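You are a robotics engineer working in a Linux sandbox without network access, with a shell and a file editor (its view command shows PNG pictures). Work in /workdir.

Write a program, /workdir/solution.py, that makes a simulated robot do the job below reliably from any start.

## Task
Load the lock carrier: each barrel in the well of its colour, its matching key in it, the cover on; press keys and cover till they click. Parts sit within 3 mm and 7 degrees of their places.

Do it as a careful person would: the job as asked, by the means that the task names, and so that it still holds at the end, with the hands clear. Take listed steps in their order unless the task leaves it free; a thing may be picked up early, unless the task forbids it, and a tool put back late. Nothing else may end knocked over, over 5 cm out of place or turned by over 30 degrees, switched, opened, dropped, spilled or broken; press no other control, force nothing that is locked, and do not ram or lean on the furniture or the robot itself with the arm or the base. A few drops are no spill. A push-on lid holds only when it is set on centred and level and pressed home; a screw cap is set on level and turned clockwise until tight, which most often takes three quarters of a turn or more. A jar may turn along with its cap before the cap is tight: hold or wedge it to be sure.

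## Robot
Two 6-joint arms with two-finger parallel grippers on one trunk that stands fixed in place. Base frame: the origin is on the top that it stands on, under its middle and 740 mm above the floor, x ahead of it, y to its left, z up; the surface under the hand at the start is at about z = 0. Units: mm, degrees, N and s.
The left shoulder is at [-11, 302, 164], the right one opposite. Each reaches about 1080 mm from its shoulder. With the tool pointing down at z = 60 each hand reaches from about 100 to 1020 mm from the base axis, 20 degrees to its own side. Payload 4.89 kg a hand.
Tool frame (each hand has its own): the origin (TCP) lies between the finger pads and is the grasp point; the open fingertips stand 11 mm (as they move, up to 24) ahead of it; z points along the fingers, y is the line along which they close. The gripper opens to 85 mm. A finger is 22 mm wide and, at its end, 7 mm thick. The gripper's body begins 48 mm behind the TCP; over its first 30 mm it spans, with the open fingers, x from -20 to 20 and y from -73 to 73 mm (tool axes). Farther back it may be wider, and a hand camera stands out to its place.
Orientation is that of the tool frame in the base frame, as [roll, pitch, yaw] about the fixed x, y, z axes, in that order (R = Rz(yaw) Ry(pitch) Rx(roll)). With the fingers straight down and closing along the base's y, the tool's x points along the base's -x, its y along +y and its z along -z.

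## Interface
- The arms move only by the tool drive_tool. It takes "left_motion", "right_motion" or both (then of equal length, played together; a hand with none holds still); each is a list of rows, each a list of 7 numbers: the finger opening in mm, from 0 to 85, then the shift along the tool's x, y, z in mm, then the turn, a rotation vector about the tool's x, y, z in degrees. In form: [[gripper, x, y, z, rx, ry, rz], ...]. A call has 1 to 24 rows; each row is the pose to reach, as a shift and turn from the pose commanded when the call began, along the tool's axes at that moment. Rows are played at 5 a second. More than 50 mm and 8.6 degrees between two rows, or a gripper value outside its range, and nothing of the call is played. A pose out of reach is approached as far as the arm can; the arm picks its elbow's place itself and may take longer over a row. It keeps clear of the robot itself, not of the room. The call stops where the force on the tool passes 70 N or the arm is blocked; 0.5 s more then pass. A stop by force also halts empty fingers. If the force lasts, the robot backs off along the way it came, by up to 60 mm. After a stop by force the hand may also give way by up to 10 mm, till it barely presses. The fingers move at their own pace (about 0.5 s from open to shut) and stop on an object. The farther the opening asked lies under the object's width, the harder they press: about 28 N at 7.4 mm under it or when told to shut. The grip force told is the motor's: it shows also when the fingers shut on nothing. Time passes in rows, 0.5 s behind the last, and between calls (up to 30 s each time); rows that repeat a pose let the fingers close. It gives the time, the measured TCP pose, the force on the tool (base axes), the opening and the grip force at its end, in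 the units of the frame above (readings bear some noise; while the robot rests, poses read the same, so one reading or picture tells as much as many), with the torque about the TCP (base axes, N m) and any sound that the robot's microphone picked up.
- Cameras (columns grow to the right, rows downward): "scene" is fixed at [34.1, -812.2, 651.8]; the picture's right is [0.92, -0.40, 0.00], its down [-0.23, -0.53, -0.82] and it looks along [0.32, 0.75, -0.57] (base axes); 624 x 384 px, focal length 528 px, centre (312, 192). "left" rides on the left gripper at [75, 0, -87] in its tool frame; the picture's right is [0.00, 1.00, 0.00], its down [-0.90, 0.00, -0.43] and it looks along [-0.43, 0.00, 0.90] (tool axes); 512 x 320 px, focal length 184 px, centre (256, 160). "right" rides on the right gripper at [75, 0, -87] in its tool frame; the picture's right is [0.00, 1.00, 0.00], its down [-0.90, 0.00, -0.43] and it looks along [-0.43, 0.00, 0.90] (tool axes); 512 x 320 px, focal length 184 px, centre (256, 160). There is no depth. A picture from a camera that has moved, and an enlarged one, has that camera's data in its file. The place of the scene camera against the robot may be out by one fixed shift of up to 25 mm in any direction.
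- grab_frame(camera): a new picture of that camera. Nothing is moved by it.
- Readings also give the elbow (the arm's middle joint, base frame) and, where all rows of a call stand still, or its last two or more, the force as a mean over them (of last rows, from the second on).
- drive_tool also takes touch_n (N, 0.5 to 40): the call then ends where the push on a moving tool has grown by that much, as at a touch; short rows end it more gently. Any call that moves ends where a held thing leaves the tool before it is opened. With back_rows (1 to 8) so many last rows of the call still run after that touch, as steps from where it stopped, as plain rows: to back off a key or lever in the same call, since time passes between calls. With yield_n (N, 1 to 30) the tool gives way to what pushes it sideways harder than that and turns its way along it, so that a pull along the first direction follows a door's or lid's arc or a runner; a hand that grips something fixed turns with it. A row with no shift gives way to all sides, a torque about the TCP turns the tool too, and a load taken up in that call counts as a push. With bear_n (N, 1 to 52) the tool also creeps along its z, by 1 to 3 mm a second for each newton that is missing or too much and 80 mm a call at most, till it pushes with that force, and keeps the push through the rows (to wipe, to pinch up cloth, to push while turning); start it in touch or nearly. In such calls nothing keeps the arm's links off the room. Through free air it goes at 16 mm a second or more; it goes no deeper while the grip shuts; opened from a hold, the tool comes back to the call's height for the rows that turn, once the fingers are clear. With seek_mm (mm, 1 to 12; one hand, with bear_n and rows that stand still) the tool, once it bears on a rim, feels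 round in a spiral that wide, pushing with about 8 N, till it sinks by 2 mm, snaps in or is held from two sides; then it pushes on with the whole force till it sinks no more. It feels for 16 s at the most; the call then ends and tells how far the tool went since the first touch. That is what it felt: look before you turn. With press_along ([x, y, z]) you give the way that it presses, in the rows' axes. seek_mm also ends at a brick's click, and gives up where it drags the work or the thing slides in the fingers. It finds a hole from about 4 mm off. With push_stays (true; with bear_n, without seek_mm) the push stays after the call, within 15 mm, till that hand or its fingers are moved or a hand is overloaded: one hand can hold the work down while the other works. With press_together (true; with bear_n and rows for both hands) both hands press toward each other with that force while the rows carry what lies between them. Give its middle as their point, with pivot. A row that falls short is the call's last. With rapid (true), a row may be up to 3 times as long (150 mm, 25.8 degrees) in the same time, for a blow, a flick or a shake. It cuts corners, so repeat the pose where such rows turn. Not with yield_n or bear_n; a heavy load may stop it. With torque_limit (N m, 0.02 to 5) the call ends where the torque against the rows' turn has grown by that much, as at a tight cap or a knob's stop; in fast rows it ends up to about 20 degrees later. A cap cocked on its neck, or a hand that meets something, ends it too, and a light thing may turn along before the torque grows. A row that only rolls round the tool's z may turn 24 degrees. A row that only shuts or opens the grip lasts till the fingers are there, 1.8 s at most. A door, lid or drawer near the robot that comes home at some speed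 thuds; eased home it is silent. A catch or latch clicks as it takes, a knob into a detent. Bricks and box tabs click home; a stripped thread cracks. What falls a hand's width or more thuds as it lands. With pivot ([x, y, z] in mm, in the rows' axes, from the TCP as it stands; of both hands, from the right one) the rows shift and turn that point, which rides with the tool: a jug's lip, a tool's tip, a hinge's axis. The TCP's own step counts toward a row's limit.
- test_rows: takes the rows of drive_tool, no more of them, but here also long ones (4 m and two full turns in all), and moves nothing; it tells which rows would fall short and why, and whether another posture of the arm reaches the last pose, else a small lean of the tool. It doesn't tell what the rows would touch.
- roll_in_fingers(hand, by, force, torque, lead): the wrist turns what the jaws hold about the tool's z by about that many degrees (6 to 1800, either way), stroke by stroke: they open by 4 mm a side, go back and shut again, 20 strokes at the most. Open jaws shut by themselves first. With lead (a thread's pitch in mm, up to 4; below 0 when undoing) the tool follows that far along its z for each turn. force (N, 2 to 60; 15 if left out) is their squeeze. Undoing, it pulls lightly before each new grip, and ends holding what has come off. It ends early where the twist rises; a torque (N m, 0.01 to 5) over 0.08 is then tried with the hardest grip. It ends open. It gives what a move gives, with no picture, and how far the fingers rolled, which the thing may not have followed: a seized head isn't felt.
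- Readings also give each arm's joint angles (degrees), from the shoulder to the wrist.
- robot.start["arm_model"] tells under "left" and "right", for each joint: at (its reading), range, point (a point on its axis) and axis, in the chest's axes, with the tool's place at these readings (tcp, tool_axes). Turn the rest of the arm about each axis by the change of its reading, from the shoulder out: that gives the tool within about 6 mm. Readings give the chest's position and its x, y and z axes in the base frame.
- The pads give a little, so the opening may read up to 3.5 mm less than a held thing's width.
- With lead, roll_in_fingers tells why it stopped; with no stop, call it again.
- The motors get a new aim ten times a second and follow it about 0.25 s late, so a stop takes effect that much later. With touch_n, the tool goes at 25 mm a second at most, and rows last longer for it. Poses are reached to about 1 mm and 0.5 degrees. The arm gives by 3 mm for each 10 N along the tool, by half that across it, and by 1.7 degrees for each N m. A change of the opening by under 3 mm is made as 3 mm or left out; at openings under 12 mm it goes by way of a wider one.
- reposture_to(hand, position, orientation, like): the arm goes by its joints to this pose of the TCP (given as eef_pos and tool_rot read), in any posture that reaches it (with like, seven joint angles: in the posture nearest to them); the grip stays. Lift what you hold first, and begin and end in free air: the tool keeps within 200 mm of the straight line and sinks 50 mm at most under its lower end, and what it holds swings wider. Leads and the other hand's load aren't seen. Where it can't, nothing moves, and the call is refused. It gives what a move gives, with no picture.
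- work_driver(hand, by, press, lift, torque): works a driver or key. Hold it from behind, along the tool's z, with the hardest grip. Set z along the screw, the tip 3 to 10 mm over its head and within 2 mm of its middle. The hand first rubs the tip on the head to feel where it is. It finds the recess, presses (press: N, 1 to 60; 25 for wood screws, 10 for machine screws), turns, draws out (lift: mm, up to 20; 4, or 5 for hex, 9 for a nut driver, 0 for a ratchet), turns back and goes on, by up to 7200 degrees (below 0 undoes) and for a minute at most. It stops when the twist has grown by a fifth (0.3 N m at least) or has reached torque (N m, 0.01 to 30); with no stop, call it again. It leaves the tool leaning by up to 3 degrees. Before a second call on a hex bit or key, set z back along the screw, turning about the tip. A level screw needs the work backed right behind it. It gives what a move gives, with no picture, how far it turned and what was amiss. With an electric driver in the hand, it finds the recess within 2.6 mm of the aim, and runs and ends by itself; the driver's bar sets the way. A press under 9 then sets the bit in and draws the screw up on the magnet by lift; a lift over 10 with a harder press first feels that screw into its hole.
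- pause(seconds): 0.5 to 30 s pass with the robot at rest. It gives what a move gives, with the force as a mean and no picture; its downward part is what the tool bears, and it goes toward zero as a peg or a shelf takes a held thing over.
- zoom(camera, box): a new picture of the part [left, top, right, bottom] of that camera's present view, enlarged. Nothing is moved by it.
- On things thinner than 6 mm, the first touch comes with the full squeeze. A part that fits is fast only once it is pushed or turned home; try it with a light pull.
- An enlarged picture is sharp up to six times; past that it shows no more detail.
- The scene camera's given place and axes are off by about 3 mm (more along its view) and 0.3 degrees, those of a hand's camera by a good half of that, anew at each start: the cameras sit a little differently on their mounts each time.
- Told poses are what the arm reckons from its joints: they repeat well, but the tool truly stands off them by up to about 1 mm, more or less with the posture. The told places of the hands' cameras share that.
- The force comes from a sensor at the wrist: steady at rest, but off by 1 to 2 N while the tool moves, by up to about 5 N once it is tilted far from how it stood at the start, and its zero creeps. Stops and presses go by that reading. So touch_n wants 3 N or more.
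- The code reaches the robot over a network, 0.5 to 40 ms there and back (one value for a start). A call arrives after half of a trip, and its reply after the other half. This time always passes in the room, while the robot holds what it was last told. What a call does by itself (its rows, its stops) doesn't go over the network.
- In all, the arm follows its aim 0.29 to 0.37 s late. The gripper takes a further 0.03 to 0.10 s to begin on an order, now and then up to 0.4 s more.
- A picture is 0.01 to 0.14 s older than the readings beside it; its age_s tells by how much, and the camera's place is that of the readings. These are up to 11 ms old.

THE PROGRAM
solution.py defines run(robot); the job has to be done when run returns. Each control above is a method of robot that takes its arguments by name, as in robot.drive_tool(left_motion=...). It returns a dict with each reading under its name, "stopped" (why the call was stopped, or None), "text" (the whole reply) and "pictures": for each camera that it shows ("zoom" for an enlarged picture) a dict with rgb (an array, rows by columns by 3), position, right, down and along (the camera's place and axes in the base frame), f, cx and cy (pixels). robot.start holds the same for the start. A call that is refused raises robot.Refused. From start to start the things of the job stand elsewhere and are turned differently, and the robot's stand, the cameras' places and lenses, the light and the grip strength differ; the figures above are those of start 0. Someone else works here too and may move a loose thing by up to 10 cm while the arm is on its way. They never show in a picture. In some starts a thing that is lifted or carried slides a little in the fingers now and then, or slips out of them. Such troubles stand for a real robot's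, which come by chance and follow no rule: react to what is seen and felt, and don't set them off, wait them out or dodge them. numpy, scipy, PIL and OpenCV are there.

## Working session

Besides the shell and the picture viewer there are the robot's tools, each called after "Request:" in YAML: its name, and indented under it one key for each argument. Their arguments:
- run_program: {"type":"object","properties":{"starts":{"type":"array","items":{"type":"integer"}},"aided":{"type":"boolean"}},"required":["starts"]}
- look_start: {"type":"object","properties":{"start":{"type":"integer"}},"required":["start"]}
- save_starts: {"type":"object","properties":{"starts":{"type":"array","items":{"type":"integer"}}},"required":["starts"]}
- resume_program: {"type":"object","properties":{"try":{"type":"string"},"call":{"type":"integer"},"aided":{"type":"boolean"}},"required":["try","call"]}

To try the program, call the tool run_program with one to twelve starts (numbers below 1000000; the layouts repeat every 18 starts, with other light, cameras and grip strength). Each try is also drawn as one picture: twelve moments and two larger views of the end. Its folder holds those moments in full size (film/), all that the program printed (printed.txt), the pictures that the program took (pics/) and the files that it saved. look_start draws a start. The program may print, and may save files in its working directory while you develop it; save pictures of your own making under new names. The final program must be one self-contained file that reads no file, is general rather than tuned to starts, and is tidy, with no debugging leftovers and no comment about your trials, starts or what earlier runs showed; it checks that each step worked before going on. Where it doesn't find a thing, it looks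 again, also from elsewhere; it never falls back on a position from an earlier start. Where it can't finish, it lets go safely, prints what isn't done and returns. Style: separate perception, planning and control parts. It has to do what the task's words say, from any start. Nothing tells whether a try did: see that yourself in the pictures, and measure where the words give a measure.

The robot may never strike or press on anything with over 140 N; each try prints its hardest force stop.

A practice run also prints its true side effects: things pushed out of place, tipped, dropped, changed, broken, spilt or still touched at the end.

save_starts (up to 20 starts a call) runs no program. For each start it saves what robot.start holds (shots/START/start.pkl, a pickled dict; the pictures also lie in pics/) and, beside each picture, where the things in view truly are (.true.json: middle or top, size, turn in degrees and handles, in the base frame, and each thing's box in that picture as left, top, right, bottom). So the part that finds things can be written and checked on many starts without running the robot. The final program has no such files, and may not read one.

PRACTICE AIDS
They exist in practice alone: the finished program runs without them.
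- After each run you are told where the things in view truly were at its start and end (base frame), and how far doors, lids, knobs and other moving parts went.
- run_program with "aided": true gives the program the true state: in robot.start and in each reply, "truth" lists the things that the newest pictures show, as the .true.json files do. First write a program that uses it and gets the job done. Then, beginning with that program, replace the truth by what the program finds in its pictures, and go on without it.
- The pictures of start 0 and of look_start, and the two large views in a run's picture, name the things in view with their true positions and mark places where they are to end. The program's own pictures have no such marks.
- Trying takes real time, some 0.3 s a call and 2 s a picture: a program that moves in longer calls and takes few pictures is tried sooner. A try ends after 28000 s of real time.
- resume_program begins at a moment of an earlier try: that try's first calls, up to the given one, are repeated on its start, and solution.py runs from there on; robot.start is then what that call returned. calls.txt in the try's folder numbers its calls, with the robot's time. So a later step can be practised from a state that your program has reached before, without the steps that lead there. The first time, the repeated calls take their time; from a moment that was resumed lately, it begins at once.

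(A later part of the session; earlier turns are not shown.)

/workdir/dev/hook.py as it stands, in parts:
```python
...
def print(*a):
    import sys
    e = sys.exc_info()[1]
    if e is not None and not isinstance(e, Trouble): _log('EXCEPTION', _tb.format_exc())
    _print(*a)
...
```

View /tmp/endcheck2.png

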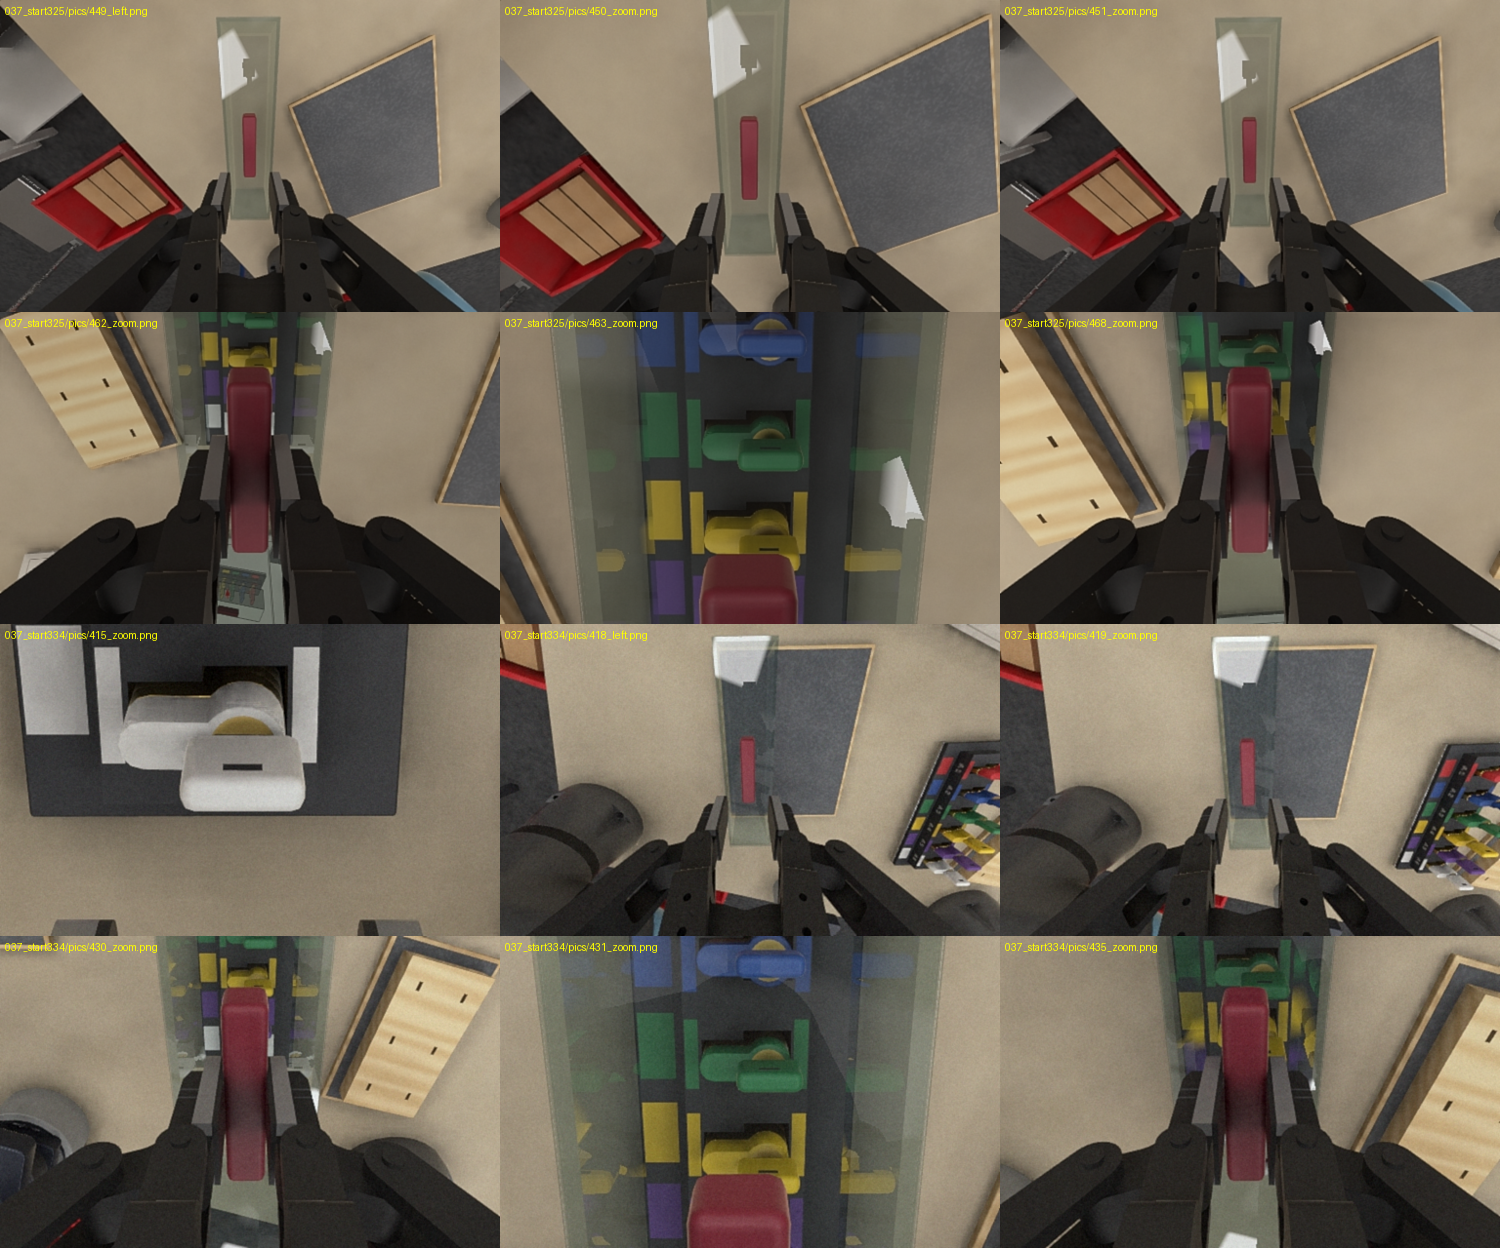

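```bash
cd /workdir && python - <<'E'
from PIL import Image, ImageDraw
import glob, numpy as np
W=500
rows=[]
for s in (325,334):
    fs=sorted(glob.glob(f'runs/037_start{s}/pics/*_zoom.png'))
    n=len(fs)
    cand=[]
    for f in fs[int(n*.45):-9]:
        a=np.asarray(Image.open(f).convert('RGB')).astype(int)
        red=((a[...,0]>1.9*a[...,1])&(a[...,0]>1.9*a[...,2])&(a[...,0]>70)).sum()
        if red>4500: cand.append(f)
    print(s,[c[-12:] for c in cand])
    ims=[]
    for f in cand[-6:]:
        im=Image.open(f).convert('RGB')
        im=im.resize((W,int(W*im.height/im.width)))
        ImageDraw.Draw(im).text((5,5),f[5:],fill=(255,255,0))
        ims.append(im)
    rows+= [r for r in (ims[:3],ims[3:]) if r]
H=[max(i.height for i in r) for r in rows]
M=Image.new('RGB',(3*W,sum(H)))
y=0
for r,h in zip(rows,H):
    for k,i in enumerate(r): M.paste(i,(W*k,y))
    y+=h
M.save('/tmp/endcheck3.png'); print(M.size)
E
```

```text
325 ['266_zoom.png', '267_zoom.png', '270_zoom.png', '271_zoom.png', '280_zoom.png', '296_zoom.png', '300_zoom.png']
334 ['259_zoom.png', '260_zoom.png', '263_zoom.png', '264_zoom.png', '272_zoom.png', '289_zoom.png', '293_zoom.png']
(1500, 1248)
```

View /tmp/endcheck3.png

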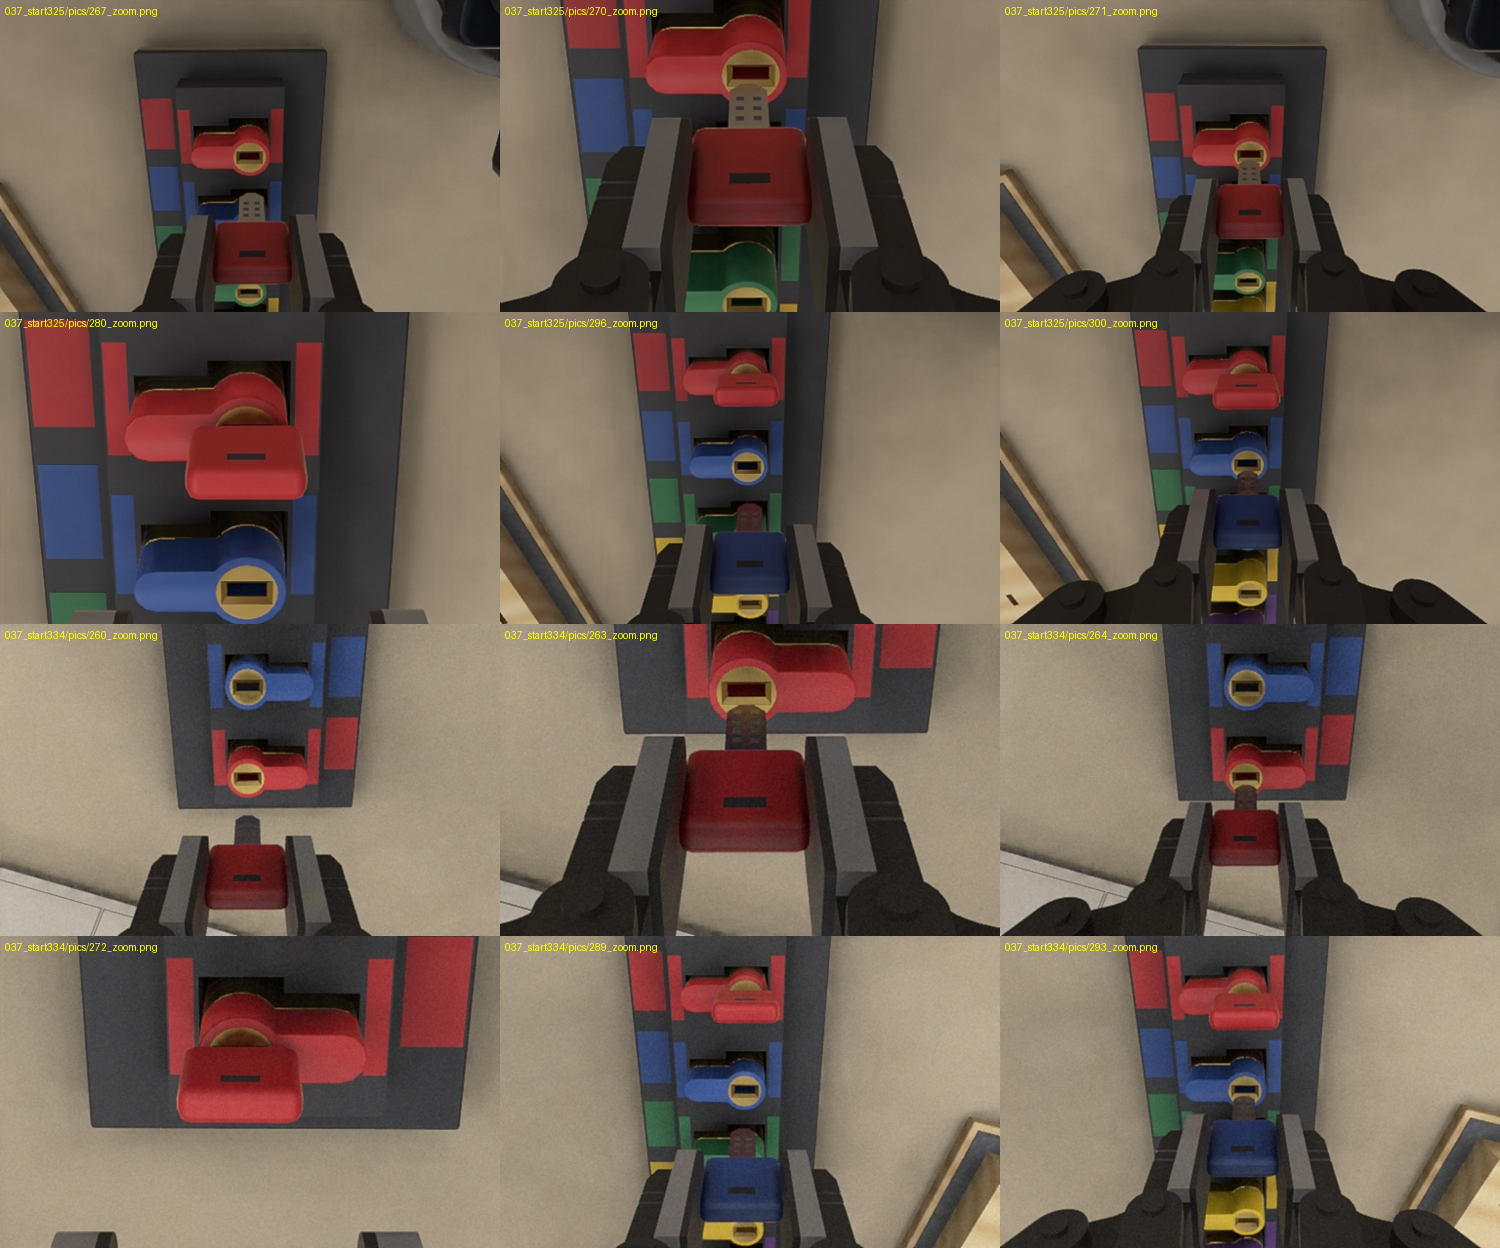

